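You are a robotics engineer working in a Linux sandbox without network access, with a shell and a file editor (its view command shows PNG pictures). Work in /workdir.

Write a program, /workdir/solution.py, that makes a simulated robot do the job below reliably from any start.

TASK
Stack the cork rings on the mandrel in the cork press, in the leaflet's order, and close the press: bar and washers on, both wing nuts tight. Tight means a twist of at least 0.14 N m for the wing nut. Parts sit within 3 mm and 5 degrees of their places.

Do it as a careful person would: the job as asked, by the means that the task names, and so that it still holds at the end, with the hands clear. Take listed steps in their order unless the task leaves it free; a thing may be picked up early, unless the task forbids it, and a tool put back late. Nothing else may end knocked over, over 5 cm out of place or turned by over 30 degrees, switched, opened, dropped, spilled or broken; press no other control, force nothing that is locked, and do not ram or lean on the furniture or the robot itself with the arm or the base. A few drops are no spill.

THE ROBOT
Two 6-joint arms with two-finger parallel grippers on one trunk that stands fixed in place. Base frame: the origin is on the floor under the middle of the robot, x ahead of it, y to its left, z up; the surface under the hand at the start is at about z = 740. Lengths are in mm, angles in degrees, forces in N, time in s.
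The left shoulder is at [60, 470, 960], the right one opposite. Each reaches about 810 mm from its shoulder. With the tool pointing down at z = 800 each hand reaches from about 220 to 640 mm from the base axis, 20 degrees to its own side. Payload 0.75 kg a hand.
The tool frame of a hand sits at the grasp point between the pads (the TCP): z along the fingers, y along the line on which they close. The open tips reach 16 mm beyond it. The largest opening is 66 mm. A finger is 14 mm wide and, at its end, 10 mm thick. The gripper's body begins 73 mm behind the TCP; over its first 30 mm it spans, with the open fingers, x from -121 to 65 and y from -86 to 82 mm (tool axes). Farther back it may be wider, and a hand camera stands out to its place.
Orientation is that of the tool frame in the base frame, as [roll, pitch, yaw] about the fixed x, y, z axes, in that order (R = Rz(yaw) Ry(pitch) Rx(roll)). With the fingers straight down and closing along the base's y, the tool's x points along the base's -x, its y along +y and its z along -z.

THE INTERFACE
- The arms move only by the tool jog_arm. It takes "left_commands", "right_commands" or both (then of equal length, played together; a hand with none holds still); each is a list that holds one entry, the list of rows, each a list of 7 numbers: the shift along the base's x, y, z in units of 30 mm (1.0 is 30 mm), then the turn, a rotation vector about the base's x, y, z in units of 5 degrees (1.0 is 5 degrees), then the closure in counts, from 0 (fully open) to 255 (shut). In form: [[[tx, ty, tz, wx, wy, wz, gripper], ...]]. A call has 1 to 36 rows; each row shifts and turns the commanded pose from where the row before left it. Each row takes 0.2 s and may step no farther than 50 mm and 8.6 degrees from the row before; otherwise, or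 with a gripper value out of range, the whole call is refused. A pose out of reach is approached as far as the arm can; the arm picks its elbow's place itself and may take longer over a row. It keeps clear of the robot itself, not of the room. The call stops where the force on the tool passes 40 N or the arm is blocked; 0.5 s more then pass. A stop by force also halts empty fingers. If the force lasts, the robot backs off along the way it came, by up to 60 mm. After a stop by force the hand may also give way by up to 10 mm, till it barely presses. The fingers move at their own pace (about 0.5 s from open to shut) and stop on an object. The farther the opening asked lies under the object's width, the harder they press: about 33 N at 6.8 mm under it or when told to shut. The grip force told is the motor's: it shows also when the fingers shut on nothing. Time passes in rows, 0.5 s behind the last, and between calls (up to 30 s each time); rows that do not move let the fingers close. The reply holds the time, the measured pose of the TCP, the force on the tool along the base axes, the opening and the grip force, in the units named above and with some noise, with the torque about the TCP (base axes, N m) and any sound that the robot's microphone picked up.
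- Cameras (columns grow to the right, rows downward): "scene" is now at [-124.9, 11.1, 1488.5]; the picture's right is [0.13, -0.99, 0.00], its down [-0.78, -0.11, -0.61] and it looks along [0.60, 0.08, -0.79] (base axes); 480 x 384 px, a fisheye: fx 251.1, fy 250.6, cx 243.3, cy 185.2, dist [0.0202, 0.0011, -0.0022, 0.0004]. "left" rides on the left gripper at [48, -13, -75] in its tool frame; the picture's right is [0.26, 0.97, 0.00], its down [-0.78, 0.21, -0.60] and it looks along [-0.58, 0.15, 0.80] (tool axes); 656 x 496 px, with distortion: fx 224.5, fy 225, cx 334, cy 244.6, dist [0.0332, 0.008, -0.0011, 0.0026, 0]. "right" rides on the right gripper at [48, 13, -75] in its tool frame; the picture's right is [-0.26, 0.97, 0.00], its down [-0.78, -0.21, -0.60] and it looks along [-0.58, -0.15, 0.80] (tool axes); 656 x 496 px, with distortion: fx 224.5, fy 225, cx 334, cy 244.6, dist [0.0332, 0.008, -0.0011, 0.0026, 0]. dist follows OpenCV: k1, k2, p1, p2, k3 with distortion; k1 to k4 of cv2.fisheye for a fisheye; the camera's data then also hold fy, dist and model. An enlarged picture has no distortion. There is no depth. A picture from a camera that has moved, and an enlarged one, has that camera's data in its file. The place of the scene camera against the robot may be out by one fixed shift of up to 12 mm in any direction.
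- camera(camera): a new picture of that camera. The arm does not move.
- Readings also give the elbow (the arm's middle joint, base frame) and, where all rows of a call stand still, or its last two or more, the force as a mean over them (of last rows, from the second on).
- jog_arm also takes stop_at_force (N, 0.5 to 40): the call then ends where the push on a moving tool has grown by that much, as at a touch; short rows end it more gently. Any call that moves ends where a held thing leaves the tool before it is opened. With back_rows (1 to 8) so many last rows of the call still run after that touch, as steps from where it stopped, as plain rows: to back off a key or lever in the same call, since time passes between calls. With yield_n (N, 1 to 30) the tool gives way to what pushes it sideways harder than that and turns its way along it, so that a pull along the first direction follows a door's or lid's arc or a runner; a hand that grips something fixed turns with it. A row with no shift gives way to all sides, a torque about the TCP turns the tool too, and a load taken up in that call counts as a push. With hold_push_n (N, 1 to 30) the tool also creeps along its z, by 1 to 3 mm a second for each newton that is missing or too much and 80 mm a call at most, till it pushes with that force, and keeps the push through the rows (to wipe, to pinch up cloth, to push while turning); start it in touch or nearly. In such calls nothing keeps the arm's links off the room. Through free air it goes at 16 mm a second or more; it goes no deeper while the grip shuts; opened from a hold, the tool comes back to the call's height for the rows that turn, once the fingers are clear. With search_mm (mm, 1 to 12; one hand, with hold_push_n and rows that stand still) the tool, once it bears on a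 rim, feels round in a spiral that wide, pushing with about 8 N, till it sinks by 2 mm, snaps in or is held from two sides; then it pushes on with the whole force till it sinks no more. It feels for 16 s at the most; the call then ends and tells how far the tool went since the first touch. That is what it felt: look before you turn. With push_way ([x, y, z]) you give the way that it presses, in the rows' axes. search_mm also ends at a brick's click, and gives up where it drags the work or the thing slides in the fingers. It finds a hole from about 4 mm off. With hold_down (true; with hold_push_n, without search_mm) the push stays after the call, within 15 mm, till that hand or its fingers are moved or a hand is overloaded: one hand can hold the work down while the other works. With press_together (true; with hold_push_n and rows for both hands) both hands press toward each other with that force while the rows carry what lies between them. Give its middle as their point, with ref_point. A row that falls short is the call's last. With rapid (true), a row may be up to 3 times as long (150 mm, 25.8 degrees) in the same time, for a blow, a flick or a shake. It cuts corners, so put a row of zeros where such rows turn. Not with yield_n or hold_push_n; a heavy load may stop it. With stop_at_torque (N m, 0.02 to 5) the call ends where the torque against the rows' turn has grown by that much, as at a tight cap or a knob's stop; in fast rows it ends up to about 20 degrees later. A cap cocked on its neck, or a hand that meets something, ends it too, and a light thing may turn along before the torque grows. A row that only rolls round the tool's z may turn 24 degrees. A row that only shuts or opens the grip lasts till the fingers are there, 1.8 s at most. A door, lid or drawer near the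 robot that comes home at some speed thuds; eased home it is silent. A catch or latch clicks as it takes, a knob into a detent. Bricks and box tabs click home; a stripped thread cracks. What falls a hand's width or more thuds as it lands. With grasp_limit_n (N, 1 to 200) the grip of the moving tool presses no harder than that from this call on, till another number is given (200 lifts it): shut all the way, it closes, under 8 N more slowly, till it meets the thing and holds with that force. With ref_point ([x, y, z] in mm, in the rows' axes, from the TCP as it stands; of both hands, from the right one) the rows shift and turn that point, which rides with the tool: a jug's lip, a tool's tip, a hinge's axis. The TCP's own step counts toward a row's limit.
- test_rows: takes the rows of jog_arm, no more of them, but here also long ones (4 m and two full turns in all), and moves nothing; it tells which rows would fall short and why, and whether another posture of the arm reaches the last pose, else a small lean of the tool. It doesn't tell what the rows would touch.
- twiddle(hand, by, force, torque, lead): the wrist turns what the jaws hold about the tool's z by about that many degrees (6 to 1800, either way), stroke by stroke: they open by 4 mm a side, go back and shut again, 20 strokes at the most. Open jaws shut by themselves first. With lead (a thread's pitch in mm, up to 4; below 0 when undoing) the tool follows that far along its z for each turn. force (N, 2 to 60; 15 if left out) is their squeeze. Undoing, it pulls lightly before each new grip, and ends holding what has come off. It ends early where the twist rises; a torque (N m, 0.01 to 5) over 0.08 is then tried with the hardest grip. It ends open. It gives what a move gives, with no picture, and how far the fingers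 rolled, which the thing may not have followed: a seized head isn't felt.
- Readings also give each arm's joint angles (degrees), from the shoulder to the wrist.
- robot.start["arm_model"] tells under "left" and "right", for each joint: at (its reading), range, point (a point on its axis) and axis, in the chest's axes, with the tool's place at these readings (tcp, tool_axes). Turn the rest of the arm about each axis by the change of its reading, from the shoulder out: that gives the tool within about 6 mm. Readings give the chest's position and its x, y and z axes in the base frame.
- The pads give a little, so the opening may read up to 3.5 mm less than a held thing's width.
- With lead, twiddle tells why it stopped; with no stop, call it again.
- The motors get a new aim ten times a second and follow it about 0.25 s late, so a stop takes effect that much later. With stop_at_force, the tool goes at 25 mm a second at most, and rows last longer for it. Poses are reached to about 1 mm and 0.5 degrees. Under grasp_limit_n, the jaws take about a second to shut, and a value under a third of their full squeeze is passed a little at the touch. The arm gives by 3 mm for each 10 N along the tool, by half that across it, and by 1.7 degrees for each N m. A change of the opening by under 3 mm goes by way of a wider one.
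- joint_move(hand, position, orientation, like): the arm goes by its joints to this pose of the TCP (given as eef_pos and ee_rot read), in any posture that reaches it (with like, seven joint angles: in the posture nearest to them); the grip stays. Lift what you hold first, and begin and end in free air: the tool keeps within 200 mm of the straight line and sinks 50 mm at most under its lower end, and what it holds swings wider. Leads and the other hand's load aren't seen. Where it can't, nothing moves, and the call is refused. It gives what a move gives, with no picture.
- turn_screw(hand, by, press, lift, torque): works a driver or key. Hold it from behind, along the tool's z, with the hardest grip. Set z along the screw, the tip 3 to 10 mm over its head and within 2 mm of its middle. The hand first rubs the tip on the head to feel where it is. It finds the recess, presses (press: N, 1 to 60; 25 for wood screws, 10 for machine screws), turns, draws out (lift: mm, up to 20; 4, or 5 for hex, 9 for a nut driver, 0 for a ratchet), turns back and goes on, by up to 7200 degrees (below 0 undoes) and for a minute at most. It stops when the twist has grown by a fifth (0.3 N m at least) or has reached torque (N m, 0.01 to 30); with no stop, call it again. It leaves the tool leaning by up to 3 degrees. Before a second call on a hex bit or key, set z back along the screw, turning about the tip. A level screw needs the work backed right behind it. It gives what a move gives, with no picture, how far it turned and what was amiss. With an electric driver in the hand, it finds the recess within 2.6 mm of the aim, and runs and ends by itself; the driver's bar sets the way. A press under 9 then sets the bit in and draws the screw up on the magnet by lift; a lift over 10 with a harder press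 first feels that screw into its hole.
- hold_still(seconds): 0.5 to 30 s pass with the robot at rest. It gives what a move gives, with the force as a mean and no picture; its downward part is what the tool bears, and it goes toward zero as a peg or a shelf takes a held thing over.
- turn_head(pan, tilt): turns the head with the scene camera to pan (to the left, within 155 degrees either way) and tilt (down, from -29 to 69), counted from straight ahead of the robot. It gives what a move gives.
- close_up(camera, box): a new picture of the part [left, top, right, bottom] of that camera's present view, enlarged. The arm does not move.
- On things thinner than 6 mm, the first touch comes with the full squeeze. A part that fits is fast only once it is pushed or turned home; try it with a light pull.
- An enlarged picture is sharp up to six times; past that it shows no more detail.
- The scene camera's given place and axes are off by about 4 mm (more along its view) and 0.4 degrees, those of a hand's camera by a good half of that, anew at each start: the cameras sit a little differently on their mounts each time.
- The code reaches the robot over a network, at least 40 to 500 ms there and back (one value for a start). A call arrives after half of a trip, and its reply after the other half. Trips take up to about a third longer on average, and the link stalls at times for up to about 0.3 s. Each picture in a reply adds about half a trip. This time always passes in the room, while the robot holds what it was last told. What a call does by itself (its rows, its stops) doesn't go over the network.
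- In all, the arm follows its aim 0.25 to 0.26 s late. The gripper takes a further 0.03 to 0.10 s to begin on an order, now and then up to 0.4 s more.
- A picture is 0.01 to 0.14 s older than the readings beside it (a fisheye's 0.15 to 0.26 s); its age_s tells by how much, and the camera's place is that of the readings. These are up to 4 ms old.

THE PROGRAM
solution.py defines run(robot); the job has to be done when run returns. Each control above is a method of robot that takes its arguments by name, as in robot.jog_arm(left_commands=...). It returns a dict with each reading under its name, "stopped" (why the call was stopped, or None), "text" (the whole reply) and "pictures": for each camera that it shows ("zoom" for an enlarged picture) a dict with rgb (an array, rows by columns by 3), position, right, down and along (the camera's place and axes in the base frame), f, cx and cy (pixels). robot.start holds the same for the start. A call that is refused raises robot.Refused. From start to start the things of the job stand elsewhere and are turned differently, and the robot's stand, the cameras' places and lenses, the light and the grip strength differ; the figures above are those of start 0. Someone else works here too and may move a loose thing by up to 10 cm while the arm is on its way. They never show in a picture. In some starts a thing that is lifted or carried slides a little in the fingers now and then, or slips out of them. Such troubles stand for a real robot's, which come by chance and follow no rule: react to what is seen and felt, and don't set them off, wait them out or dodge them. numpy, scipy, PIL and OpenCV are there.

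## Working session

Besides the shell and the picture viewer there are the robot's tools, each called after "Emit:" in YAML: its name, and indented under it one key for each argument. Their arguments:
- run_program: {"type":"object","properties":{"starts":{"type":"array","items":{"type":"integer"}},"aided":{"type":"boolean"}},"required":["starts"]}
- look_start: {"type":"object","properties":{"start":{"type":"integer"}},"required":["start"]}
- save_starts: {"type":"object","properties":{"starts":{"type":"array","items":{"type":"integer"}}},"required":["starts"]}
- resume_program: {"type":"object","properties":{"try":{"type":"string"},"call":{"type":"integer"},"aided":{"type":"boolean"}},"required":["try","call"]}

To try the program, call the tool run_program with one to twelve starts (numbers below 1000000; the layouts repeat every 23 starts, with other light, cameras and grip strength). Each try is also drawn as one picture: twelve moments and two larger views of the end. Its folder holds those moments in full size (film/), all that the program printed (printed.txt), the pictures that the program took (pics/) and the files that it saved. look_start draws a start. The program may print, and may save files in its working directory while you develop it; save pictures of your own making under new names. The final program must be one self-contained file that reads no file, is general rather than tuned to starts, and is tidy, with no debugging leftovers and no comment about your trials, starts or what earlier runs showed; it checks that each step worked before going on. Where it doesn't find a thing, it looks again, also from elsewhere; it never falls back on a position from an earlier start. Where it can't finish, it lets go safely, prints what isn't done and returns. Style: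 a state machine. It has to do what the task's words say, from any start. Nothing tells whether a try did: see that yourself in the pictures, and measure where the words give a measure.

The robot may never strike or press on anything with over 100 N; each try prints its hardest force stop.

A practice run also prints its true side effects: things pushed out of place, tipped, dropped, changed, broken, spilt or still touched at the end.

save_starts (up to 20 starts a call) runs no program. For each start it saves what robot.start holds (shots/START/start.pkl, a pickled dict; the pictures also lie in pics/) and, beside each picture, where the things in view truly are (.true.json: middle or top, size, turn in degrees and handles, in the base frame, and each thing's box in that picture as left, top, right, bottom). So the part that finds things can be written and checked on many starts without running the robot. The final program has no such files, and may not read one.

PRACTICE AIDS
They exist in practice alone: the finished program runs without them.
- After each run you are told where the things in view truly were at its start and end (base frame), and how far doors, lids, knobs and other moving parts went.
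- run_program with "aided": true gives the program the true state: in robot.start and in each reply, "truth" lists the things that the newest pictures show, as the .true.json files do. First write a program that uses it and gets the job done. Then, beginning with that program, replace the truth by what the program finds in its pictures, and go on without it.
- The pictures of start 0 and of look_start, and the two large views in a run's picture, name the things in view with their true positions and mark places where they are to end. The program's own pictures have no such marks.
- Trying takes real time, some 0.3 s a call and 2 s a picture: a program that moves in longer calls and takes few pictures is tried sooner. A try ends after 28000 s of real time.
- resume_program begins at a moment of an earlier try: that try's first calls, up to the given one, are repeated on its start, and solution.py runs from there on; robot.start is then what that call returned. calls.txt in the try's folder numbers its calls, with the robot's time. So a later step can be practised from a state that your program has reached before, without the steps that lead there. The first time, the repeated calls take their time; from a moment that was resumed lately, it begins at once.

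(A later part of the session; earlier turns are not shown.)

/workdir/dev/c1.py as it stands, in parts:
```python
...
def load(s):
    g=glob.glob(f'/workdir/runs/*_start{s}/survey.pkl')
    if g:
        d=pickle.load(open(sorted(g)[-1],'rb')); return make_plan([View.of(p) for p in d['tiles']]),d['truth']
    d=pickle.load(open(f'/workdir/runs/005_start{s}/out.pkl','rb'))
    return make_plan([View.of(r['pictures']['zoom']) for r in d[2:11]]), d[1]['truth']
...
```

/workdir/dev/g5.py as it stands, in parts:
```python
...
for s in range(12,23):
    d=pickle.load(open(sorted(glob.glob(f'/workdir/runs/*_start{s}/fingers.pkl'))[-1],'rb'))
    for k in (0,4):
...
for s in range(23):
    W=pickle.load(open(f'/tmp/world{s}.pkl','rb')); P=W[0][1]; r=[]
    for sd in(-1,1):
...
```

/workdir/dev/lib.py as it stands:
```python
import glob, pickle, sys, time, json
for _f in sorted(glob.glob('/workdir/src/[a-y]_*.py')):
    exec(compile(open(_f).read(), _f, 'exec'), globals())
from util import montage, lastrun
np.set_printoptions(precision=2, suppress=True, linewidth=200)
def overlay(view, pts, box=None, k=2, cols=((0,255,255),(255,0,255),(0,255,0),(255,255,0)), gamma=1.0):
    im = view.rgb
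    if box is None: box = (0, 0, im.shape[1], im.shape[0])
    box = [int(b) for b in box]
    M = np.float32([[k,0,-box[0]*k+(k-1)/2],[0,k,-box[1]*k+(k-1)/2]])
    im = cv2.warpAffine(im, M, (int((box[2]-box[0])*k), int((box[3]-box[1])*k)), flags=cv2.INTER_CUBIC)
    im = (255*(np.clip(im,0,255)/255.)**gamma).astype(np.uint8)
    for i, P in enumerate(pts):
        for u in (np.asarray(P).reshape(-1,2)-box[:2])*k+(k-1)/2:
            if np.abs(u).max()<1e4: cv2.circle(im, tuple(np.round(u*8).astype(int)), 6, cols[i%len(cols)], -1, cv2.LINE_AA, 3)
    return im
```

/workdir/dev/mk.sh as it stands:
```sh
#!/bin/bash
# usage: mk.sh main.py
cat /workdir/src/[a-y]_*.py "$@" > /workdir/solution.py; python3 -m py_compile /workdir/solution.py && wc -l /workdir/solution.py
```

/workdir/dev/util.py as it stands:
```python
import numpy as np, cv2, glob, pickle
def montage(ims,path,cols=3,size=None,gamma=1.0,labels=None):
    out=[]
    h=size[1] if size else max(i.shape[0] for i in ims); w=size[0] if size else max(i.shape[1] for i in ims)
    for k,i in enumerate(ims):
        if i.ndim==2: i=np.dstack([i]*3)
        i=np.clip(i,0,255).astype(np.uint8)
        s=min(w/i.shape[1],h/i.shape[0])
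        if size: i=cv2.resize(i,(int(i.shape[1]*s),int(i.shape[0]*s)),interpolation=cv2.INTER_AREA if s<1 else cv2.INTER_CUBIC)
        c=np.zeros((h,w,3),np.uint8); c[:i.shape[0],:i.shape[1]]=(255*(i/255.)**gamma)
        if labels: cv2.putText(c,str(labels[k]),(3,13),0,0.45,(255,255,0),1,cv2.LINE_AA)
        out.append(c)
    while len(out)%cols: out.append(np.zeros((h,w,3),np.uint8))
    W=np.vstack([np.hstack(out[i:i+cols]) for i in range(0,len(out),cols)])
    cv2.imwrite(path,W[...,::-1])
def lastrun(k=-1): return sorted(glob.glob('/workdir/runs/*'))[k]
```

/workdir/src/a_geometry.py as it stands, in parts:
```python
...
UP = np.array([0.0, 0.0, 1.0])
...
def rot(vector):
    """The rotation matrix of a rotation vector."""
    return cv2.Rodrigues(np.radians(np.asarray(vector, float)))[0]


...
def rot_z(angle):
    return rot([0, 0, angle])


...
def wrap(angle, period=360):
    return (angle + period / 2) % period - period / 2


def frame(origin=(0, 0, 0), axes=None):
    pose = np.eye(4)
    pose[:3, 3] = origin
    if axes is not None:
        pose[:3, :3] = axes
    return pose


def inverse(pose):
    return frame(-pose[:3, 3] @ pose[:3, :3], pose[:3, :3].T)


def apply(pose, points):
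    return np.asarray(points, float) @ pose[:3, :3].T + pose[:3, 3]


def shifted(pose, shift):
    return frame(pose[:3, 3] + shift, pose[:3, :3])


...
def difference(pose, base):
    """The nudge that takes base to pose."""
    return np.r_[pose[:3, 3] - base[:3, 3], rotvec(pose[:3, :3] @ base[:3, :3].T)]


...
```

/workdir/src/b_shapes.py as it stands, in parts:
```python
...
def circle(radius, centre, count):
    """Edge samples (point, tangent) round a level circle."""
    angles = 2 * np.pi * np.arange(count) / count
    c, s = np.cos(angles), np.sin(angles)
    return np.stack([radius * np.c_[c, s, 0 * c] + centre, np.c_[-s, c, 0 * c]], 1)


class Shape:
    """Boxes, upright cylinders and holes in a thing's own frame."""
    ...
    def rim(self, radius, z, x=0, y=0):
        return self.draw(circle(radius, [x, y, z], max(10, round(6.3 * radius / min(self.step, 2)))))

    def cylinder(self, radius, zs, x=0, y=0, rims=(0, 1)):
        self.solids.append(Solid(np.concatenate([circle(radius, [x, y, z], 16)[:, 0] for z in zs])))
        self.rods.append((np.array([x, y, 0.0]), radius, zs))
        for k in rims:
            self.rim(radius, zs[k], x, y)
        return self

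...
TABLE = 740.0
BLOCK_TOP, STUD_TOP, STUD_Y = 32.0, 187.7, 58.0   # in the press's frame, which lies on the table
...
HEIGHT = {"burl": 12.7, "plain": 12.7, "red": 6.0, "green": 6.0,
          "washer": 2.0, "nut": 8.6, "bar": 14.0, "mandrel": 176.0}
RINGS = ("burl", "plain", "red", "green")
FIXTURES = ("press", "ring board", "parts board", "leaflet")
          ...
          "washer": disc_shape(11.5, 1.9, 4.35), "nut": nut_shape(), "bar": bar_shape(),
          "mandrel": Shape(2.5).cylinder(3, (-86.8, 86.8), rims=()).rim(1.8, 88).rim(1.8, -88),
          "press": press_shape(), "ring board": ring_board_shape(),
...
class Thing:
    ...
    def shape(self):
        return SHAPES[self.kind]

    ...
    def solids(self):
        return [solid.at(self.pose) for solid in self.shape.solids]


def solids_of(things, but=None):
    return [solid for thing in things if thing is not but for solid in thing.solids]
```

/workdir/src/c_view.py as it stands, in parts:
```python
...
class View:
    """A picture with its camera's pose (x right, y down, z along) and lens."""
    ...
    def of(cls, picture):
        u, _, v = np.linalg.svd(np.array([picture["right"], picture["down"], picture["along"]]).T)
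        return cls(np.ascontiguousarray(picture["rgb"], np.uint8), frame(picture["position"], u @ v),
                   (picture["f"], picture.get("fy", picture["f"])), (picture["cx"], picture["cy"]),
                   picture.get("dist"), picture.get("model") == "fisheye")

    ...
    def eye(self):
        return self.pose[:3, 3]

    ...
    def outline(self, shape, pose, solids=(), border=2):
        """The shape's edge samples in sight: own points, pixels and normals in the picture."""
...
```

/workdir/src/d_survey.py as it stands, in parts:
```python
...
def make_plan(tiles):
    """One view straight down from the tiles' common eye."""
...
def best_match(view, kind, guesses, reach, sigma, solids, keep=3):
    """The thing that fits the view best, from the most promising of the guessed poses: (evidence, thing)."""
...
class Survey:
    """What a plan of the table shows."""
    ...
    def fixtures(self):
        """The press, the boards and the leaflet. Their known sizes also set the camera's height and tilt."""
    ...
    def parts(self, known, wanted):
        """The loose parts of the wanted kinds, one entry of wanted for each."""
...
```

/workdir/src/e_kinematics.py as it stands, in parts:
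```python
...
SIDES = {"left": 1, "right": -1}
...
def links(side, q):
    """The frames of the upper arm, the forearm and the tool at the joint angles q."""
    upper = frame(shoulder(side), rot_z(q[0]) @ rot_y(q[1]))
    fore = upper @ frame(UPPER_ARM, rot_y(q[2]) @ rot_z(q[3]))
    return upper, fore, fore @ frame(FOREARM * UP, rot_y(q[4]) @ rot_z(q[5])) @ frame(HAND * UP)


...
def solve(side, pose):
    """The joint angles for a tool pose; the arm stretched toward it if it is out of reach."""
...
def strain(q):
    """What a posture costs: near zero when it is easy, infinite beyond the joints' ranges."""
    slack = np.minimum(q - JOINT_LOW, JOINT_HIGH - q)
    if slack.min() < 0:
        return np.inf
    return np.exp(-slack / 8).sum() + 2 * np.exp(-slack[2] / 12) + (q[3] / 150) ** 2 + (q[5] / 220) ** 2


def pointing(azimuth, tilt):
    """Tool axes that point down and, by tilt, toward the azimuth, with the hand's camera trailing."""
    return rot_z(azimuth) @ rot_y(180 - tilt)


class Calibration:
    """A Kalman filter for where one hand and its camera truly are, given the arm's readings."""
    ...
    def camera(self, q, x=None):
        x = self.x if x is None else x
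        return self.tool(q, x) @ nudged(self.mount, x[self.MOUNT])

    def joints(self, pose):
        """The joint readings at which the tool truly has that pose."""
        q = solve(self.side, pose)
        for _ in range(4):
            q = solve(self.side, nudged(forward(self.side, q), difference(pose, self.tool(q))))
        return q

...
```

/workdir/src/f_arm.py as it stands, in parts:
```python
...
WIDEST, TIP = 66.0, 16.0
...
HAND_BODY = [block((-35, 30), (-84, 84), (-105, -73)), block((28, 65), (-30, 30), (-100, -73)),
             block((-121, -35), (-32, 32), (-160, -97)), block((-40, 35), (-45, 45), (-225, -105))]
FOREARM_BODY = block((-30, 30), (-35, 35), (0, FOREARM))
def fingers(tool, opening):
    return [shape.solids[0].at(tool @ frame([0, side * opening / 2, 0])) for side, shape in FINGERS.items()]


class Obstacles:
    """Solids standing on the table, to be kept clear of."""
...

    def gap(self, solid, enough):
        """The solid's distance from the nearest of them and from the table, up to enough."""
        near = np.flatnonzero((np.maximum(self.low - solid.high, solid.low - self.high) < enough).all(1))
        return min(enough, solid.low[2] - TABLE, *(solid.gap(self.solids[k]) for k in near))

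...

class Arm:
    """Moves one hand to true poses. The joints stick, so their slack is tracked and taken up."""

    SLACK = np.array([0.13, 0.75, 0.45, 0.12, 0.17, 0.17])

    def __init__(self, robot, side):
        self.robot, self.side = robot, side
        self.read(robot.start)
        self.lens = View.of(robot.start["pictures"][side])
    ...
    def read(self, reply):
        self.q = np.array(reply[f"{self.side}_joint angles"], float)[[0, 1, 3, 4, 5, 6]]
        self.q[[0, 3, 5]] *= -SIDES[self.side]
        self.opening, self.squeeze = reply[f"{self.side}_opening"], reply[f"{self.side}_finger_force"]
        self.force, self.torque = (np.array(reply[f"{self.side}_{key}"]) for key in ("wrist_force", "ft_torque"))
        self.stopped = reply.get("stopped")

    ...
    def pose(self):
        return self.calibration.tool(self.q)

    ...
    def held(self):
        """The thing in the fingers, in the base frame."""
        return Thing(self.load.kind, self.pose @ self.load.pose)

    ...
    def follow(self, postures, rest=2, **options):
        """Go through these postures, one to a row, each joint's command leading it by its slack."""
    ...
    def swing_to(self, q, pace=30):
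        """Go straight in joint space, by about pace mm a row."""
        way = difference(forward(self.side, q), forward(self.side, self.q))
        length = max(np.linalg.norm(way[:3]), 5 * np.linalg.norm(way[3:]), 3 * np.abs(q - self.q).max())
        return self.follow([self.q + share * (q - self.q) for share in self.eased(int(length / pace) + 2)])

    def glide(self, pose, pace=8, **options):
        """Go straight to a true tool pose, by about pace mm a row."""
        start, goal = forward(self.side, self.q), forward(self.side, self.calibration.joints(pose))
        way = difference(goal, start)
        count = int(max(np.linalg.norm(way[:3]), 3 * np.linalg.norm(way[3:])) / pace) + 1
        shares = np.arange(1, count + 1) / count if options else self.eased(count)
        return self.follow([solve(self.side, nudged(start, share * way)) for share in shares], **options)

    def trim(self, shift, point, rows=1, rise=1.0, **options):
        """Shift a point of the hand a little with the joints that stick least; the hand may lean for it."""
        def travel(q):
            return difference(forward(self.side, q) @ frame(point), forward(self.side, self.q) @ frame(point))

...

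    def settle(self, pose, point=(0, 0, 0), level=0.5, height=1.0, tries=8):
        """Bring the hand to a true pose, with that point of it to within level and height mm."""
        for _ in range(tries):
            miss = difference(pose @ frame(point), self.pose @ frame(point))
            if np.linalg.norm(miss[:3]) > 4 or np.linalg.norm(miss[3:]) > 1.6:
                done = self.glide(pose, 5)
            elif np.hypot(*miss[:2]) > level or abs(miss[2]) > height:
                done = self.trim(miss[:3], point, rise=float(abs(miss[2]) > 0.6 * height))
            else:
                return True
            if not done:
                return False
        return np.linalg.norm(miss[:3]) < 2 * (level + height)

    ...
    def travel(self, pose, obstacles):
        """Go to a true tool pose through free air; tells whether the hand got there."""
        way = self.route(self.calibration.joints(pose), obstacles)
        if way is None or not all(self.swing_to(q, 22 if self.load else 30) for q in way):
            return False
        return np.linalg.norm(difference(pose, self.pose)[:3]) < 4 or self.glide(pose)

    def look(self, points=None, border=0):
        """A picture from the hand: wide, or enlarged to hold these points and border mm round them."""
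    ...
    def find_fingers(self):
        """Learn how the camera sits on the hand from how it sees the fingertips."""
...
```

```bash
cd /workdir
python3 - <<'E'
p='/workdir/src/f_arm.py'; s=open(p).read()
a=s.index('    def gap(self, solid, enough):'); b=s.index('class Arm:')
s=s[:a]+'''    def gap(self, solid, enough, floor=True):
        """The solid's distance from the nearest of them, up to enough; without floor, all under it is ignored."""
        near = (np.maximum(self.low - solid.high, solid.low - self.high) < enough).all(1)
        near &= floor | (self.high[:, 2] > solid.low[2] + 1)
        above = solid.low[2] - TABLE
        return min(enough, above if floor or above < -1 else enough,
                   *(solid.gap(self.solids[k]) for k in np.flatnonzero(near)))

    def room(self, side, tool, opening, enough=20, floor=True):
        """The free room round the fingers, and round the rest of the hand and the forearm."""
        forearm = FOREARM_BODY.at(links(side, solve(side, tool))[1])
        return (min(self.gap(solid, enough, floor) for solid in fingers(tool, opening)),
                min(self.gap(solid, enough) for solid in (forearm, *(s.at(tool) for s in HAND_BODY))))


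'''+s[b:]
open(p,'w').write(s)
E
cat > src/g_plan.py <<'E'
# ---------------------------------------------------------------------------------------------
# Choosing how to take a part and how to set it down.
# ---------------------------------------------------------------------------------------------

CORNER = np.array([8.5, 0, TIP])   # the fingertips' corner on the camera's side
WIDTH = {"mandrel": 6, "bar": 30, "washer": 23, "nut": 14, **dict.fromkeys(RINGS, 31)}
PINCH_HEIGHT = {"mandrel": 92, "bar": 3, "washer": 0, "nut": 1.2, "burl": 2, "plain": 2, "red": 0.7, "green": 0.7}
TURNS = {"bar": (-90, 90), "nut": (0, 180)}
BACK_OFF = 45


def pinch(kind, turn, tilt, higher=0):
    """The tool's pose in the frame of a part that it holds."""
    lift, axes = PINCH_HEIGHT[kind] + higher, pointing(0, tilt)
    behind = min(-5 * axes[0, 0], 0.35 * (HEIGHT[kind] - lift) / np.tan(np.radians(max(tilt, 1))))
    return frame(axes=rot_z(turn)) @ frame([-behind, 0, lift - HEIGHT[kind] / 2] - axes @ CORNER, axes)


def backed(tool, distance):
    return tool @ frame(-distance * UP)


def crowding(rooms):
    """What it costs to have so little room round the fingers and the hand."""
    finger, body = np.min(rooms, 0)
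    return np.inf if finger < 0.5 or body < 4 else 2 * np.exp(-finger / 2.5) + 3 * np.exp(-body / 7)


def cheapest(options, extra):
    """The best of (cost, option) pairs, once the dear extra cost is added: (cost, option)."""
    best = (np.inf, None)
    for cost, option in sorted(options, key=lambda pair: pair[0]):
        if cost >= best[0]:
            break
        best = min(best, (cost + extra(option), option), key=lambda pair: pair[0])
    return best


@dataclass(frozen=True, eq=False)
class Grasp:
    side: str
    grip: np.ndarray   # the tool in the part's frame
    opening: float


@dataclass(frozen=True, eq=False)
class Seat:
    """Where a part is to end, and how far above that it meets its rod or hole."""
    pose: np.ndarray
    depth: float
    turns: tuple = tuple(range(0, 360, 10))

    def at(self, height, turn=0):
        return self.pose @ frame(height * UP, rot_z(turn))


def plan_pick(arm, part, tilt, obstacles):
    """The best way for this arm to take the part with that tilt: (cost, grasp)."""
    options = []
    for turn in TURNS.get(part.kind, range(0, 360, 15)):
        for higher in (0, 1.5, 3) if part.tilt > 4 and part.kind != "washer" else (0,):
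            grip = pinch(part.kind, turn, tilt, higher)
            ends = [strain(arm.calibration.joints(backed(part.pose @ grip, back), 1)) for back in (0, BACK_OFF)]
            for play in (7, 4):
                options.append((max(ends) + 0.2 * higher + 0.15 * (7 - play),
                                Grasp(arm.side, grip, WIDTH[part.kind] + 2 * play)))

    def extra(grasp):
        return crowding([obstacles.room(arm.side, backed(part.pose @ grasp.grip, back), grasp.opening, floor=False)
                         for back in (0, 20)])

    return cheapest(options, extra)


def descent(side, kind, grip, seat, turn, obstacles):
    """How near to its seat the hand can bring the part, and what that costs: (cost, height)."""
    heights = np.linspace(seat.depth, 0, int(seat.depth / 12) + 2)
    best, rooms = (np.inf, None), []
    for height in heights:
        tool = seat.at(height, turn) @ grip
        rooms.append(obstacles.room(side, tool, WIDTH[kind] + 8, floor=False))
        cost = crowding(rooms) + strain(solve(side, tool)) / 4
        if cost == np.inf:
            break
        if height == 0 or kind in RINGS and height < seat.depth:
            best = min(best, (cost + (height / 55) ** 2, height))
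    return best


def plan_place(arm, kind, grip, seat, obstacles):
    """The best turn about its axis with which to bring the part to its seat: (cost, turn)."""
    options = [(strain(arm.calibration.joints(seat.at(seat.depth + 20, turn) @ grip, 1)), turn) for turn in seat.turns]
    return cheapest(options, lambda turn: descent(arm.side, kind, grip, seat, turn, obstacles)[0])


E
python3 - <<'E'
p='/workdir/src/e_kinematics.py'; s=open(p).read()
s=s.replace('''    def joints(self, pose):''','''    def joints(self, pose, rounds=4):''').replace("for _ in range(4):\n            q = solve(self.side, nudged","for _ in range(rounds):\n            q = solve(self.side, nudged")
open(p,'w').write(s)
E
cd dev; cat > g6.py <<'E'
from lib import *
from multiprocessing import Pool
ORDER=("mandrel","burl","burl","red","plain","plain","plain","green","plain","plain","plain","red","burl")
class A:
    def __init__(s,h): s.side=h; s.calibration=Calibration(h,np.eye(4))
def one(s):
    W=[Thing(k,p) for k,p in pickle.load(open(f'/tmp/world{s}.pkl','rb'))]; P=W[0].pose; t=time.time(); out=f'{s} {P[:2,3].round()}'
    man=Thing('mandrel',P@frame([0,0,6+88]))
    for kind,seat,more in (('mandrel',Seat(man.pose,26),[]),('burl',Seat(P@frame([0,0,38.4]),150),[man]),('burl',Seat(P@frame([0,0,90]),98),[man])):
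        O=Obstacles(solids_of(W[:4]+more)); r=[]
        for h in SIDES:
            for tilt in (15,25,35,45,55):
                g=pinch(kind,0,tilt); c,turn=plan_place(A(h),kind,g,seat,O)
                if turn is not None: r.append((round(float(c),1),h[0],tilt,wrap(turn),round(descent(h,kind,g,seat,turn,O)[1])))
        out+=f'\n   {kind} '+str(sorted(r)[:4]).replace(' ','').replace("'",'')
    return out+f' {time.time()-t:.0f}s'
with Pool(2) as p:
    for t in p.imap(one,[0,1,4,5,7,8,11,13,17]): print(t)
E
export OMP_NUM_THREADS=1 OPENBLAS_NUM_THREADS=1; python3 g6.py
```

```text
0 [472.  20.]
   mandrel [(0.6,l,45,-10.0,0),(0.7,l,35,0.0,0),(0.7,r,45,10.0,0),(0.8,l,55,0.0,0)]
   burl [(0.7,l,45,-10.0,12),(0.8,l,55,-10.0,0),(0.8,r,45,10.0,12),(0.8,r,55,10.0,0)]
   burl [(0.6,l,45,-10.0,0),(0.7,l,55,-10.0,0),(0.7,r,45,10.0,0),(0.7,r,55,10.0,0)] 9s
1 [427.  15.]
   mandrel [(0.6,l,35,0.0,0),(0.6,l,45,-10.0,0),(0.6,r,45,10.0,0),(0.8,l,55,0.0,0)]
   burl [(0.7,l,45,-10.0,12),(0.7,r,45,10.0,12),(0.8,l,55,0.0,0),(0.8,r,55,10.0,0)]
   burl [(0.6,l,45,0.0,0),(0.6,r,45,10.0,0),(0.7,l,35,0.0,22),(0.7,l,55,0.0,0)] 12s
4 [525. -35.]
   mandrel [(0.6,r,45,10.0,0),(0.8,r,35,0.0,0),(0.8,r,55,0.0,0),(0.9,l,55,-20.0,0)]
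   burl [(0.7,r,45,10.0,12),(0.8,r,55,10.0,0),(0.9,l,55,-20.0,0),(2.1,l,45,-10.0,12)]
   burl [(0.6,r,45,10.0,0),(0.7,r,55,10.0,0),(0.8,l,55,-20.0,0),(0.9,r,35,10.0,22)] 7s
5 [476. -79.]
   mandrel [(0.6,r,35,0.0,0),(0.6,r,45,0.0,0),(0.8,r,55,-10.0,0),(0.9,l,55,-20.0,0)]
   burl [(0.7,r,45,0.0,12),(0.8,r,55,-10.0,0),(1.1,l,55,-20.0,0),(1.9,r,35,0.0,58)]
   burl [(0.6,r,35,0.0,22),(0.6,r,45,0.0,0),(0.7,r,25,0.0,22),(0.7,r,55,-10.0,0)] 9s
7 [379. -36.]
   mandrel [(0.6,r,35,0.0,0),(0.7,l,45,-10.0,0),(0.7,r,45,0.0,0),(0.8,l,35,0.0,0)]
   burl [(0.7,r,45,0.0,12),(0.8,l,45,-10.0,12),(0.8,l,55,-10.0,0),(0.8,r,55,0.0,0)]
   burl [(0.6,r,35,0.0,22),(0.6,r,45,0.0,0),(0.7,l,45,-10.0,0),(0.7,r,25,0.0,22)] 12s
8 [422.  70.]
   mandrel [(0.6,l,35,0.0,0),(0.6,l,45,0.0,0),(0.8,l,55,10.0,0),(0.8,r,55,20.0,0)]
   burl [(0.7,l,45,0.0,12),(0.8,l,55,10.0,0),(0.9,r,55,20.0,0),(1.1,r,45,10.0,12)]
   burl [(0.6,l,35,0.0,22),(0.6,l,45,0.0,0),(0.7,l,25,0.0,22),(0.7,l,55,10.0,0)] 10s
11 [472. 219.]
   mandrel [(0.7,l,35,0.0,0),(0.8,l,45,10.0,0),(0.9,l,55,20.0,0),(1.0,l,25,0.0,0)]
   burl [(0.8,l,45,10.0,12),(0.9,l,55,20.0,0),(2.0,l,35,0.0,58),(2.2,l,25,0.0,69)]
   burl [(0.6,l,25,0.0,22),(0.6,l,35,0.0,22),(0.7,l,15,0.0,33),(0.7,l,45,10.0,0)] 10s
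13 [ 429. -180.]
   mandrel [(0.6,r,35,0.0,0),(0.7,r,45,-10.0,0),(0.9,r,55,-20.0,0),(1.0,r,25,0.0,0)]
   burl [(0.8,r,45,-10.0,12),(0.9,r,55,-10.0,0),(2.0,r,35,0.0,58),(2.2,r,25,0.0,69)]
   burl [(0.6,r,25,0.0,22),(0.6,r,35,0.0,22),(0.7,r,15,10.0,33),(0.7,r,45,0.0,0)] 9s
17 [476. 126.]
   mandrel [(0.6,l,35,0.0,0),(0.7,l,45,10.0,0),(0.8,l,55,20.0,0),(1.0,l,25,0.0,0)]
   burl [(0.7,l,45,0.0,12),(0.8,l,55,10.0,0),(1.9,l,35,0.0,58),(2.2,l,25,0.0,69)]
   burl [(0.6,l,25,0.0,22),(0.6,l,35,0.0,22),(0.6,l,45,0.0,0),(0.7,l,15,-10.0,33)] 7s
```

```bash
cd /workdir; cat > dev/hooks.py <<'E'


# ===== dev hooks =====
import pickle, os, time, resource, glob, traceback
np.set_printoptions(precision=2, suppress=True, linewidth=220)
T0 = time.time()
class Counter:
    def __init__(self, robot, n=0): self._r, self.n, self.t, self.last = robot, n, 0, None
    def __getattr__(self, name):
        f = getattr(self._r, name)
        if name in ('start', 'Refused'): return f
        def call(**kw):
            self.n += 1; r = f(**kw); self.t = r.get('t', self.t); self.last = r
            extra = [l for l in r['text'].splitlines() if l.split(':')[0] not in r and not l.startswith(('picture', 'Picture'))]
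            if r.get('stopped') or 'sound' in r['text'].lower() or 'heard' in r['text'].lower(): log('   !', name, r.get('stopped'), '|'.join(extra)[:400], r.get('sound', ''))
            return r
        return call
CUR = {}
def log(*a):
    r = CUR.get('robot')
    with open('log.txt', 'a') as f: print(f'[{r.n if r else 0} {r.t if r else 0:.0f}s]', *[round(float(x), 2) if isinstance(x, (float, np.floating)) else x for x in a], file=f)
def save(job, tag):
    class P(pickle.Pickler):
        def persistent_id(self, o):
            if o is job.robot: return 'robot'
            if isinstance(o, type) and globals().get(o.__name__) is o: return o.__name__
            if isinstance(o, np.ndarray) and o.ndim == 3 and o.dtype == np.uint8: return 'img%d,%d' % o.shape[:2]
    os.makedirs('ck', exist_ok=True)
    with open(f'ck/{job.robot.n:04d}_{tag}.pkl', 'wb') as f: P(f).dump(job)
    log('== checkpoint', tag)
def load(robot, path):
    path = sorted(glob.glob('/workdir/runs/' + path))[-1]
    c = CUR['robot'] = Counter(robot, int(os.path.basename(path)[:4]))
    class U(pickle.Unpickler):
        def persistent_load(self, k): return c if k == 'robot' else np.zeros((*eval(k[3:]), 3), np.uint8) if k.startswith('img') else globals()[k]
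    job = U(open(path, 'rb')).load()
    for a in job.arms.values():
        if f'{a.side}_opening' in robot.start: a.read(robot.start)
    return job
def shot(view, things, tag, gamma=0.8):
    im = (255 * (view.rgb / 255.) ** gamma).astype(np.uint8)
    for i, t in enumerate(things):
        if t is None: continue
        for u in view.outline(t.shape, t.pose, solids_of([x for x in things if x is not None], t))[1]: cv2.circle(im, tuple(np.round(u * 8).astype(int)), 6, ((0,255,255),(255,0,255),(0,255,0))[i % 3], -1, cv2.LINE_AA, 3)
    os.makedirs('ov', exist_ok=True); cv2.imwrite(f'ov/{CUR["robot"].n:04d}_{tag.replace(" ", "")}.jpg', im[..., ::-1])
E
cat > src/h_job.py <<'E'
# ---------------------------------------------------------------------------------------------
# The job.
# ---------------------------------------------------------------------------------------------

ORDER = ("mandrel", "burl", "burl", "red", "plain", "plain", "plain", "green", "plain", "plain", "plain",
         "red", "burl", "bar", "washer", "washer", "nut", "nut")
HOLE_DEPTH = 26.0


class Job:
    def __init__(self, robot):
        self.robot = robot
        self.arms = {side: Arm(robot, side) for side in SIDES}
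        self.fixtures, self.placed, self.loose = [], [], []

    @property
    def things(self):
        return self.fixtures + self.placed + self.loose

    @property
    def press(self):
        return self.fixtures[0]

    def obstacles(self, but=None):
        return Obstacles(solids_of(self.things, but))

    @staticmethod
    def parking(arm):
        return frame([230, 440 * SIDES[arm.side], 1090], pointing(0, 0))

    def park(self, arm):
        return arm.travel(self.parking(arm), self.obstacles())

    def plan_view(self):
        self.robot.turn_head(pan=0, tilt=48)
        return make_plan([View.of(self.robot.close_up(camera="scene", box=[u, v, u + 84, v + 84])["pictures"]["zoom"])
                          for v in (105, 182) for u in range(36, 345, 77)])

    def survey(self):
        for arm in self.arms.values():
            arm.swing_to(solve(arm.side, self.parking(arm)))
        survey = Survey(self.plan_view())
        self.fixtures = survey.fixtures()
        self.loose = survey.parts(self.fixtures, ORDER)

    def register(self, arm, landmarks=None):
        landmarks = landmarks or [thing for thing in self.things
                                  if thing.kind in FIXTURES[:3] or thing.kind in RINGS and thing.tilt < 4]
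        return arm.calibration.register(arm.look(), arm.q, landmarks, solids_of(self.things))

    def calibrate(self, arm):
        x, y, _ = self.press.place
        sign = SIDES[arm.side]
        for k, (dx, dy, z, azimuth, tilt, roll) in enumerate(((-170, 170, 1030, 0, 0, 0), (-120, 230, 1010, -55, 20, 10),
                                               (-190, 60, 1010, 25, 15, -25), (-120, 200, 930, -20, 40, 0))):
            place = [max(x + dx, 280), sign * np.clip(sign * y + dy, 0, 450), z]
            arm.travel(frame(place, pointing(sign * azimuth, tilt) @ rot_z(sign * roll)), self.obstacles())
            if k == 0:
                log('fingers', arm.find_fingers())
            log('reg', self.register(arm))
        self.park(arm)

    def seat(self, kind):
        if kind == "mandrel":
            return Seat(self.press.pose @ frame((BLOCK_TOP - HOLE_DEPTH + HEIGHT[kind] / 2) * UP), HOLE_DEPTH)
        level = BLOCK_TOP + sum(HEIGHT[thing.kind] for thing in self.placed if thing.kind in (*RINGS, "bar"))
        return Seat(self.press.pose @ frame((level + HEIGHT[kind] / 2) * UP), BLOCK_TOP - HOLE_DEPTH + HEIGHT["mandrel"] - level)

    def choose(self, kind, tilts=(15, 25, 35, 43), sides=SIDES):
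        seat, obstacles, options = self.seat(kind), self.obstacles(), []
        for side in sides:
            for tilt in tilts:
                cost, turn = plan_place(self.arms[side], kind, pinch(kind, 0, tilt), seat, obstacles)
                options += [(cost, (part, side, tilt)) for part in self.loose if part.kind == kind]
        grasps = {}

        def extra(option):
            part, side, tilt = option
            cost, grasps[option] = plan_pick(self.arms[side], part, tilt, self.obstacles(part))
            return cost

        cost, option = cheapest(options, extra)
        log('choose', kind, cost, option and option[1:], option and option[0].place)
        return option[0], grasps[option]

    def sight(self, arm, part, reach):
        focus = part.place
        view = arm.look([focus], {"bar": 85, "mandrel": 60}.get(part.kind, 20) + reach)
        found = best_match(view, part.kind, [part.pose], reach, [4, 4, 2, 3, 3, 6], solids_of(self.things, part))[1]
        log('sight', found.score, difference(found.pose, part.pose)); shot(view, [found], 'sight')
        self.loose[self.loose.index(part)] = found
        return found

    def pick(self, part, grasp, higher=0):
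        arm = self.arms[grasp.side]
        arm.grip(grasp.opening)
        log('travel', arm.travel(backed(part.pose @ grasp.grip, BACK_OFF), self.obstacles()))
        before = arm.pose
        log('reg', self.register(arm), difference(arm.pose, before))
        for back in (15, 0):
            part = self.sight(arm, part, 12 if back else 4)
            tool = backed(part.pose @ grasp.grip, back)
            arm.glide(tool)
        log('settle', arm.settle(tool, [3.5, 0, TIP], 0.8, 0.8), difference(arm.pose, tool), arm.force)
        arm.grip(0)
        log('gripped', arm.opening, arm.squeeze, arm.force)
        arm.load = Thing(part.kind, inverse(arm.pose) @ part.pose)
        self.loose.remove(part)
        return arm

    def inspect(self, arm):
        kind = arm.load.kind
        view = arm.look(*(([arm.held.place - 40 * UP], 60) if kind == "mandrel" else ([arm.held.place], 85 if kind == "bar" else 22)))
        view.pose, view.blinds = inverse(arm.pose) @ view.pose, fingers(np.eye(4), arm.opening)
        found = best_match(view, kind, [arm.load.pose @ frame(axes=rot(lean * arm.load.pose[1, :3])) for lean in (-6, 0, 6)], 5, [3, 0.7, 3, 3, 8, 3], ())[1]
        log('inspect', found.score, difference(found.pose, arm.load.pose), arm.opening); shot(view, [found], 'held')
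        arm.load = found
E
cat > dev/x3.py <<'E'
def run(robot):
    robot = CUR['robot'] = Counter(robot); job = Job(robot); job.survey(); log([(t.kind, round(t.score, 2)) for t in job.things])
    for a in job.arms.values(): job.calibrate(a)
    save(job, 'calibrated')
    part, grasp = job.choose('mandrel'); arm = job.pick(part, grasp); save(job, 'gripped')
    job.inspect(arm)
    arm.glide(shifted(arm.pose, 45 * UP), 5); log(arm.opening, arm.force); job.inspect(arm); save(job, 'lifted')
    seat = job.seat('mandrel'); cost, turn = plan_place(arm, 'mandrel', inverse(arm.load.pose), seat, job.obstacles()); log(cost, turn)
    log(arm.travel(seat.at(seat.depth + 25, turn) @ inverse(arm.load.pose), job.obstacles()))
    before = arm.pose; log(job.register(arm, [job.press]), difference(arm.pose, before)); job.inspect(arm); job.turn = turn; save(job, 'hover')
    v = arm.look([job.press.place + 40 * UP], 30); shot(v, [job.press, arm.held], 'hole')
E
dev/mk.sh dev/hooks.py dev/x3.py
```

```text
1500 /workdir/solution.py
```

Emit:
run_program:
  starts: [1]

```text
start 1: the program ran to its end; ended at 145 s after 66 calls; force stops 0; side effects: cork mandrel is still touched; picture: runs/013_start1/film.png
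truly, at the start (base frame, mm): burl cork ring middle [591.0, 445.0, 746.0], turned -141.0 degrees; burl cork ring middle [327.0, 75.0, 746.0], turned 105.0 degrees; trim cork ring middle [318.0, 133.0, 743.0], turned -108.0 degrees; plain cork ring middle [270.0, 236.0, 746.0], turned -123.0 degrees; plain cork ring middle [461.0, 520.0, 746.0], turned 109.0 degrees; plain cork ring middle [340.0, 275.0, 757.0], turned -125.0 degrees; trim cork ring middle [514.0, 100.0, 743.0], turned 40.0 degrees; plain cork ring middle [424.0, 126.0, 750.0], turned -13.0 degrees; plain cork ring middle [552.0, 176.0, 746.0], turned 104.0 degrees; plain cork ring middle [319.0, 469.0, 746.0], turned -150.0 degrees; trim cork ring middle [569.0, 304.0, 743.0], turned -55.0 degrees; burl cork ring middle [474.0, 390.0, 758.0], turned 86.0 degrees; steel mandrel middle [460.0, -324.0, 836.0], turned 97.0 degrees; press bar middle [504.0, -145.0, 752.0], turned 47.0 degrees; wide washer middle [385.0, -373.0, 746.0], turned -90.0 degrees; wide washer middle [333.0, -96.0, 741.0], turned 90.0 degrees
truly, at the end (base frame, mm): burl cork ring middle [591.0, 445.0, 746.0], turned -141.0 degrees; burl cork ring middle [327.0, 75.0, 746.0], turned 105.0 degrees; trim cork ring middle [318.0, 133.0, 743.0], turned -108.0 degrees; plain cork ring middle [270.0, 236.0, 746.0], turned -123.0 degrees; plain cork ring middle [461.0, 520.0, 746.0], turned 109.0 degrees; plain cork ring middle [340.0, 275.0, 757.0], turned -125.0 degrees; trim cork ring middle [514.0, 100.0, 743.0], turned 40.0 degrees; plain cork ring middle [424.0, 126.0, 750.0], turned -13.0 degrees; plain cork ring middle [552.0, 176.0, 746.0], turned 104.0 degrees; plain cork ring middle [319.0, 469.0, 746.0], turned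 -150.0 degrees; trim cork ring middle [569.0, 304.0, 743.0], turned -55.0 degrees; burl cork ring middle [474.0, 390.0, 758.0], turned 86.0 degrees; steel mandrel middle [428.0, 20.0, 882.0], turned 165.0 degrees; press bar middle [504.0, -145.0, 752.0], turned 47.0 degrees; wide washer middle [333.0, -96.0, 741.0], turned 90.0 degrees; wing nut middle [306.0, -59.0, 749.0], turned -5.0 degrees
```

```bash
cd /workdir; cat > dev/show.py <<'E'
import sys,glob,cv2,os
from util import *
# usage: show.py run_glob [pattern] [from] [to] [cols]
a=sys.argv[1:]; R=sorted(glob.glob('/workdir/runs/'+(a[0] if a else '*')))[-1]
F=[f for f in sorted(glob.glob(R+'/ov/*'+(a[1] if len(a)>1 else '')+'*')) if len(a)<3 or int(a[2])<=int(os.path.basename(f)[:4])<=int(a[3])]
cols=int(a[4]) if len(a)>4 else 3; w={2:656,3:560,4:440,5:360,6:300}[cols]
montage([cv2.imread(f)[...,::-1] for f in F],'/workdir/pics/a.jpg',cols,(w,int(w*.765)),labels=[os.path.basename(f)[:-4] for f in F]); print(R,len(F))
E
cat runs/013_start1/log.txt; tail -3 runs/013_start1/calls.txt; python3 dev/show.py
```

```text
[13 9s] [('press', np.float64(0.81)), ('ring board', np.float64(0.74)), ('parts board', np.float64(0.82)), ('leaflet', 1.0), ('mandrel', np.float64(0.91)), ('bar', np.float64(0.79)), ('burl', np.float64(0.88)), ('plain', np.float64(0.88)), ('red', np.float64(0.87)), ('plain', np.float64(0.82)), ('red', np.float64(0.81)), ('plain', np.float64(0.79)), ('green', np.float64(0.78)), ('plain', np.float64(0.78)), ('plain', np.float64(0.78)), ('burl', np.float64(0.73)), ('burl', np.float64(0.71)), ('plain', np.float64(0.7)), ('nut', np.float64(0.81)), ('washer', np.float64(0.76)), ('nut', np.float64(0.74)), ('washer', np.float64(0.56))]
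[19 39s] fingers True
[20 39s] reg True
[22 46s] reg True
[24 54s] reg True
[26 60s] reg True
[34 76s] fingers True
[35 76s] reg True
[37 83s] reg True
[39 92s] reg True
[42 99s] reg True
[44 106s] == checkpoint calibrated
[44 106s] choose mandrel 1.29 ('right', 43) [ 462.07 -330.    836.03]
[47 115s] travel True
[48 115s] reg True [-0.36 -0.16 -0.6  -0.19  0.19  0.13]
[49 115s] sight 0.93 [-2.48  4.66 -0.29 -0.74 -0.63  0.  ]
[51 118s] sight 0.93 [-0.24 -0.28  2.56  0.1   0.14 -0.  ]
[57 128s] settle True [-0.63  0.4   0.25 -0.35  0.43  0.83] [ 2.9  1.7 -3.9]
[58 130s] gripped 5.0 33.2 [ 4.3  2.  -0.3]
[58 130s] == checkpoint gripped
[59 130s] inspect 0.73 [-3.8   0.26 -3.69  0.24  0.38 -0.23] 5.0
[60 133s] 5.0 [-0.8 -0.7 -6.2]
[61 133s] inspect 0.96 [ 1.42 -0.23  1.72  0.7  -0.58 -0.66] 5.0
[61 133s] == checkpoint lifted
[61 133s] 0.63 70
[63 143s] True
[64 143s] True [-0.09  1.18  2.35  0.18 -0.04  0.  ]
[65 143s] inspect 0.92 [ 1.37  0.06  1.23 -0.12 -0.9   0.11] 5.0
[65 143s] == checkpoint hover
64 143.1 s camera
65 143.8 s close_up
66 144.3 s close_up
/workdir/runs/013_start1 6
```

View /workdir/pics/a.jpg

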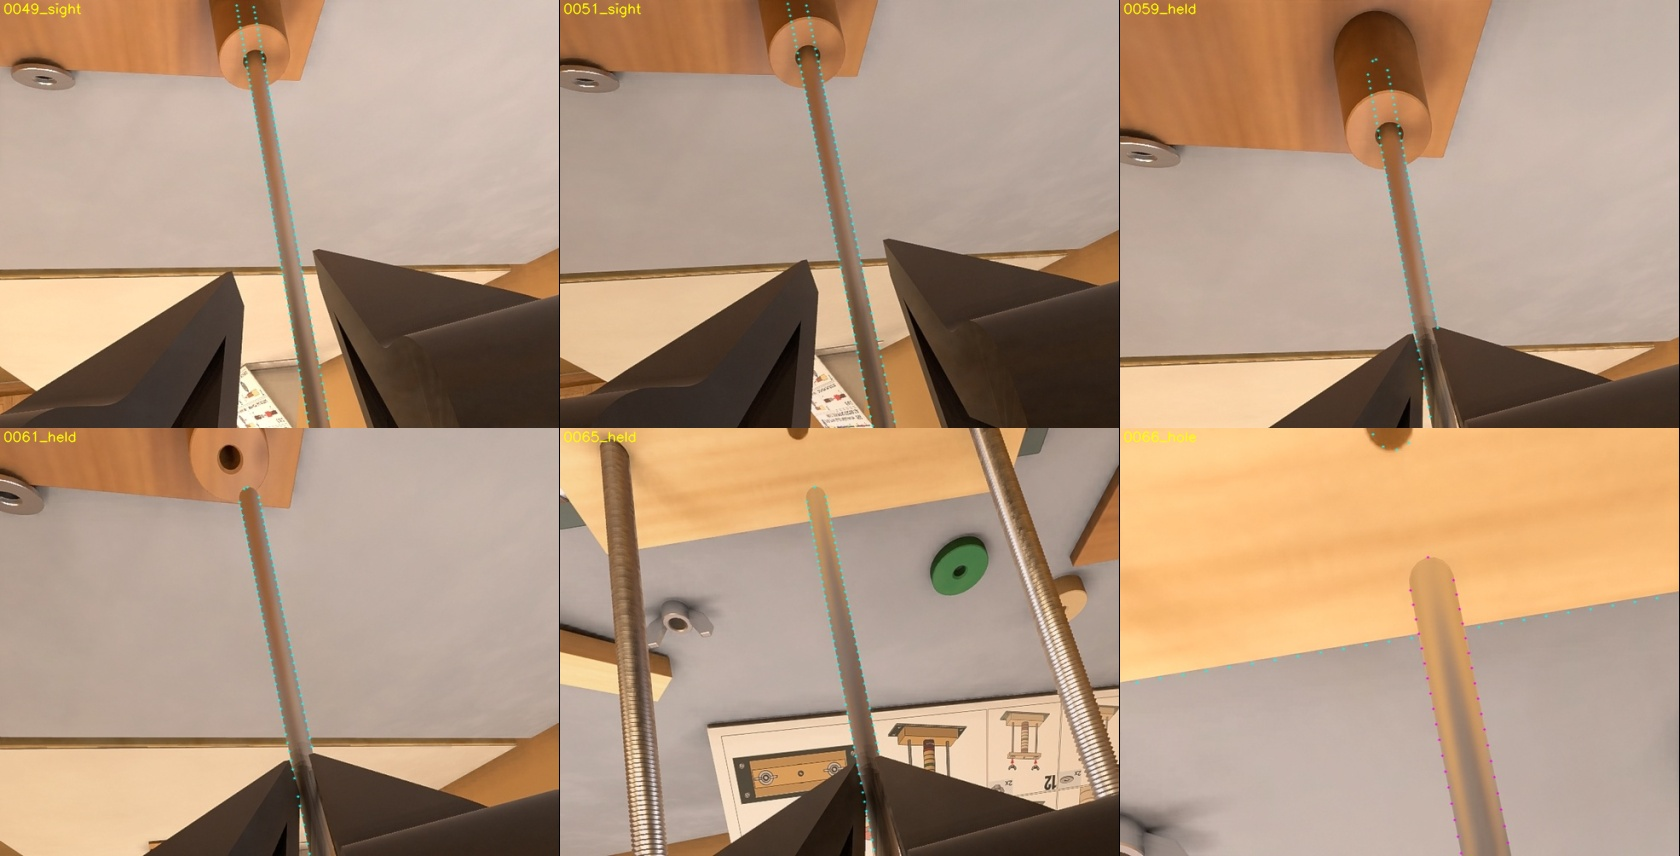

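```bash
cd /workdir; python3 - <<'E'
p='/workdir/src/b_shapes.py'; s=open(p).read()
s=s.replace('''max(10, round(6.3 * radius / min(self.step, 2)))''','''max(24, round(6.3 * radius / min(self.step, 2)))''')
s=s.replace('''"mandrel": Shape(2.5).cylinder(3, (-86.8, 86.8), rims=()).rim(1.8, 88).rim(1.8, -88),''','''"mandrel": Shape(2.5).cylinder(3, (-86.8, 86.8)).rim(1.8, 88),''')
open(p,'w').write(s)
p='/workdir/src/f_arm.py'; s=open(p).read()
s=s.replace('''    def settle(self, pose''','''    def arc(self, point):
        """How a point of the hand moves for each degree that the shoulder alone lowers it."""
        return apply(self.calibration.tool(self.q + np.eye(6)[1]), point) - apply(self.pose, point)

    def sink(self, depth, point, pace=1.5, **options):
        """Lower a point of the hand with the shoulder alone, so that no other joint can slip."""
        rows = int(abs(depth) / pace) + 1
        step = np.eye(6)[1] * -depth / self.arc(point)[2] / rows
        return self.follow([self.q + step * (k + 1) for k in range(rows)], **options)

    def settle(self, pose''')
open(p,'w').write(s)
E
cat > dev/x3.py <<'E'
FOOT=np.array([0,0,-88.])
def run(robot):
    job = load(robot, '013_start1/ck/0065*'); arm = job.arms['right']; robot = job.robot
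    seat = job.seat('mandrel'); hole = apply(job.press.pose, BLOCK_TOP * UP)
    def foot(): return apply(arm.load.pose, FOOT)
    def where(): return apply(arm.held.pose, FOOT) - hole
    def see(tag):
        v = arm.look([hole, apply(arm.held.pose, FOOT)], 10); shot(v, [job.press, arm.held], tag); log(tag, where(), arm.force, arm.opening, 'tilt', arm.held.tilt, 'slack', arm.slack)
    job.inspect(arm)
    a = arm.arc(foot()); a /= -a[2]; log('arc', a)
    goal = shifted(seat.at(seat.depth, job.turn), -8 * a) @ inverse(arm.load.pose)
    arm.glide(goal); log(where())
    before = arm.pose; log(job.register(arm, [job.press]), difference(arm.pose, before)); job.inspect(arm)
    for k in range(4):
        w = where(); m = -(w + w[2] * a); log('miss', m, w)
        if np.linalg.norm(m) < 0.4: break
        arm.trim(m, foot(), rise=0)
    see('aligned'); save(job, 'aligned')
    for k in range(7):
        arm.sink(3, foot(), stop_at_force=12); see('sink')
        if arm.stopped: break
    save(job, 'sunk')
    for k in range(6):
        if arm.stopped: break
        arm.glide(shifted(arm.pose, [*(-where()[:2]), -6]), 2, stop_at_force=15); log(where(), arm.force)
    see('end'); log(robot.hold_still(seconds=0.5)['text'][-300:]); save(job, 'end')
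E
dev/mk.sh dev/hooks.py dev/x3.py
```

```text
1525 /workdir/solution.py
```

Emit:
resume_program:
  try: "013_start1"
  call: 65

```text
start 1: the program ran to its end; ended at 181 s after 30 calls; force stops 0; side effects: cork mandrel is still touched; picture: runs/014_start1/film.png
truly, at the start (base frame, mm): burl cork ring middle [591.0, 445.0, 746.0], turned -141.0 degrees; burl cork ring middle [327.0, 75.0, 746.0], turned 105.0 degrees; trim cork ring middle [318.0, 133.0, 743.0], turned -108.0 degrees; plain cork ring middle [270.0, 236.0, 746.0], turned -123.0 degrees; plain cork ring middle [461.0, 520.0, 746.0], turned 109.0 degrees; plain cork ring middle [340.0, 275.0, 757.0], turned -125.0 degrees; trim cork ring middle [514.0, 100.0, 743.0], turned 40.0 degrees; plain cork ring middle [424.0, 126.0, 750.0], turned -13.0 degrees; plain cork ring middle [552.0, 176.0, 746.0], turned 104.0 degrees; plain cork ring middle [319.0, 469.0, 746.0], turned -150.0 degrees; trim cork ring middle [569.0, 304.0, 743.0], turned -55.0 degrees; burl cork ring middle [474.0, 390.0, 758.0], turned 86.0 degrees; steel mandrel middle [460.0, -324.0, 836.0], turned 97.0 degrees; press bar middle [504.0, -145.0, 752.0], turned 47.0 degrees; wide washer middle [385.0, -373.0, 746.0], turned -90.0 degrees; wide washer middle [333.0, -96.0, 741.0], turned 90.0 degrees
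truly, at the end (base frame, mm): burl cork ring middle [591.0, 445.0, 746.0], turned -141.0 degrees; burl cork ring middle [327.0, 75.0, 746.0], turned 105.0 degrees; trim cork ring middle [318.0, 133.0, 743.0], turned -108.0 degrees; plain cork ring middle [270.0, 236.0, 746.0], turned -123.0 degrees; plain cork ring middle [461.0, 520.0, 746.0], turned 109.0 degrees; plain cork ring middle [340.0, 275.0, 757.0], turned -125.0 degrees; trim cork ring middle [514.0, 100.0, 743.0], turned 40.0 degrees; plain cork ring middle [424.0, 126.0, 750.0], turned -13.0 degrees; plain cork ring middle [552.0, 176.0, 746.0], turned 104.0 degrees; plain cork ring middle [319.0, 469.0, 746.0], turned -150.0 degrees; trim cork ring middle [569.0, 304.0, 743.0], turned -55.0 degrees; burl cork ring middle [474.0, 390.0, 758.0], turned 86.0 degrees; steel mandrel middle [424.0, 20.0, 858.0], turned 165.0 degrees; press bar middle [504.0, -145.0, 752.0], turned 47.0 degrees; wing nut middle [514.0, -59.0, 749.0], turned -87.0 degrees; ring board middle [425.0, 290.0, 748.0], turned -90.0 degrees
```

```bash
cd /workdir; cat $(ls -d runs/* | tail -1)/log.txt; python3 dev/show.py '*' '' 0 9999 4
```

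```text
[66 0s] inspect 0.91 [-0.71 -0.21  0.17  0.54  0.66 -0.49] 5.0
[66 0s] arc [-0.13 -0.25 -1.  ]
[67 144s] [ 3.92  2.64 12.36]
[68 144s] True [ 0.04 -0.   -0.6  -0.04  0.04 -0.03]
[69 144s] inspect 0.93 [-0.66 -0.   -0.4  -0.1   0.51  0.1 ] 5.1
[69 144s] miss [-1.73  0.51 -0.  ] [ 3.29  2.65 12.49]
[70 146s] miss [ 1.92 -1.46 -0.  ] [-0.63  4.07 10.33]
[71 148s] miss [-0.58  0.72 -0.  ] [ 1.92  1.98 10.69]
[72 149s] miss [ 0.08 -0.33 -0.  ] [ 1.21  2.93 10.29]
[73 149s] aligned [ 1.21  2.93 10.29] [ -5.3 -10.3   1. ] 5.1 tilt 0.1 slack [ 0.1   0.55 -0.34 -0.12 -0.17  0.17]
[73 149s] == checkpoint aligned
[75 151s] sink [0.77 2.21 5.69] [-4.  -7.6  0.6] 5.1 tilt 0.45 slack [ 0.1   0.75 -0.24 -0.12 -0.17  0.07]
[77 154s] sink [1.36 2.9  6.1 ] [1.  1.7 1.9] 5.1 tilt 0.21 slack [ 0.1   0.75 -0.24  0.08 -0.07  0.07]
[79 156s] sink [1.34 2.92 3.83] [-0.3  1.1  3.5] 5.1 tilt 0.22 slack [ 0.1   0.75 -0.34  0.12  0.13  0.07]
[81 158s] sink [2.19 2.93 3.38] [-1.4 -2.8  3.5] 5.1 tilt 0.32 slack [ 0.1   0.75 -0.34  0.12  0.17  0.07]
[83 160s] sink [1.71 3.   3.53] [-0.2 -2.9  6.2] 5.1 tilt 0.46 slack [ 0.    0.75 -0.34  0.12  0.07  0.07]
[85 163s] sink [2.55 2.74 3.05] [-1.2 -4.1  7.5] 5.1 tilt 0.6 slack [ 0.    0.75 -0.34  0.12  0.07 -0.13]
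[87 165s] sink [3.06 2.92 3.23] [-2.9 -8.9  7.9] 5.1 tilt 0.74 slack [ 0.    0.75 -0.14  0.12 -0.03  0.07]
[87 165s] == checkpoint sunk
[88 168s] [1.2  1.44 2.88] [4.3 8.  9.3]
[89 170s] [2.41 4.23 2.18] [ 4.   8.4 17.5]
[90 172s] [-0.2   1.52  2.61] [ 3.1  6.7 13.2]
[91 175s] [2.7  2.83 2.3 ] [-1.5 -1.7 21.2]
[92 177s] [0.51 0.49 1.42] [ 3.5  6.2 17.6]
[93 179s] [-1.14  1.33 -4.64] [-1.   0.6 22.5]
[94 179s] end [-1.14  1.33 -4.64] [-1.   0.6 22.5] 5.1 tilt 2.5 slack [ 0.06  0.75  0.45 -0.12 -0.17  0.17]
[95 181s] : [-0.08, -0.26, -0.16]
right_opening: 5.1
right_finger_force: 32.9
right_joint angles: [65.0, 38.4, 0.0, 80.7, -53.4, 41.8, 90.3]
right_elbow: [157.7, -255.8, 1158.2]
chest position: [0.0, 0.4, 961.1]
chest axes: [[1.0, 0.0, 0.0003], [0.0, 1.0, 0.0], [-0.0003, 0.0, 1.0]]
head pan, tilt: [0.0, 48.0]
[95 181s] == checkpoint end
/workdir/runs/014_start1 11
```

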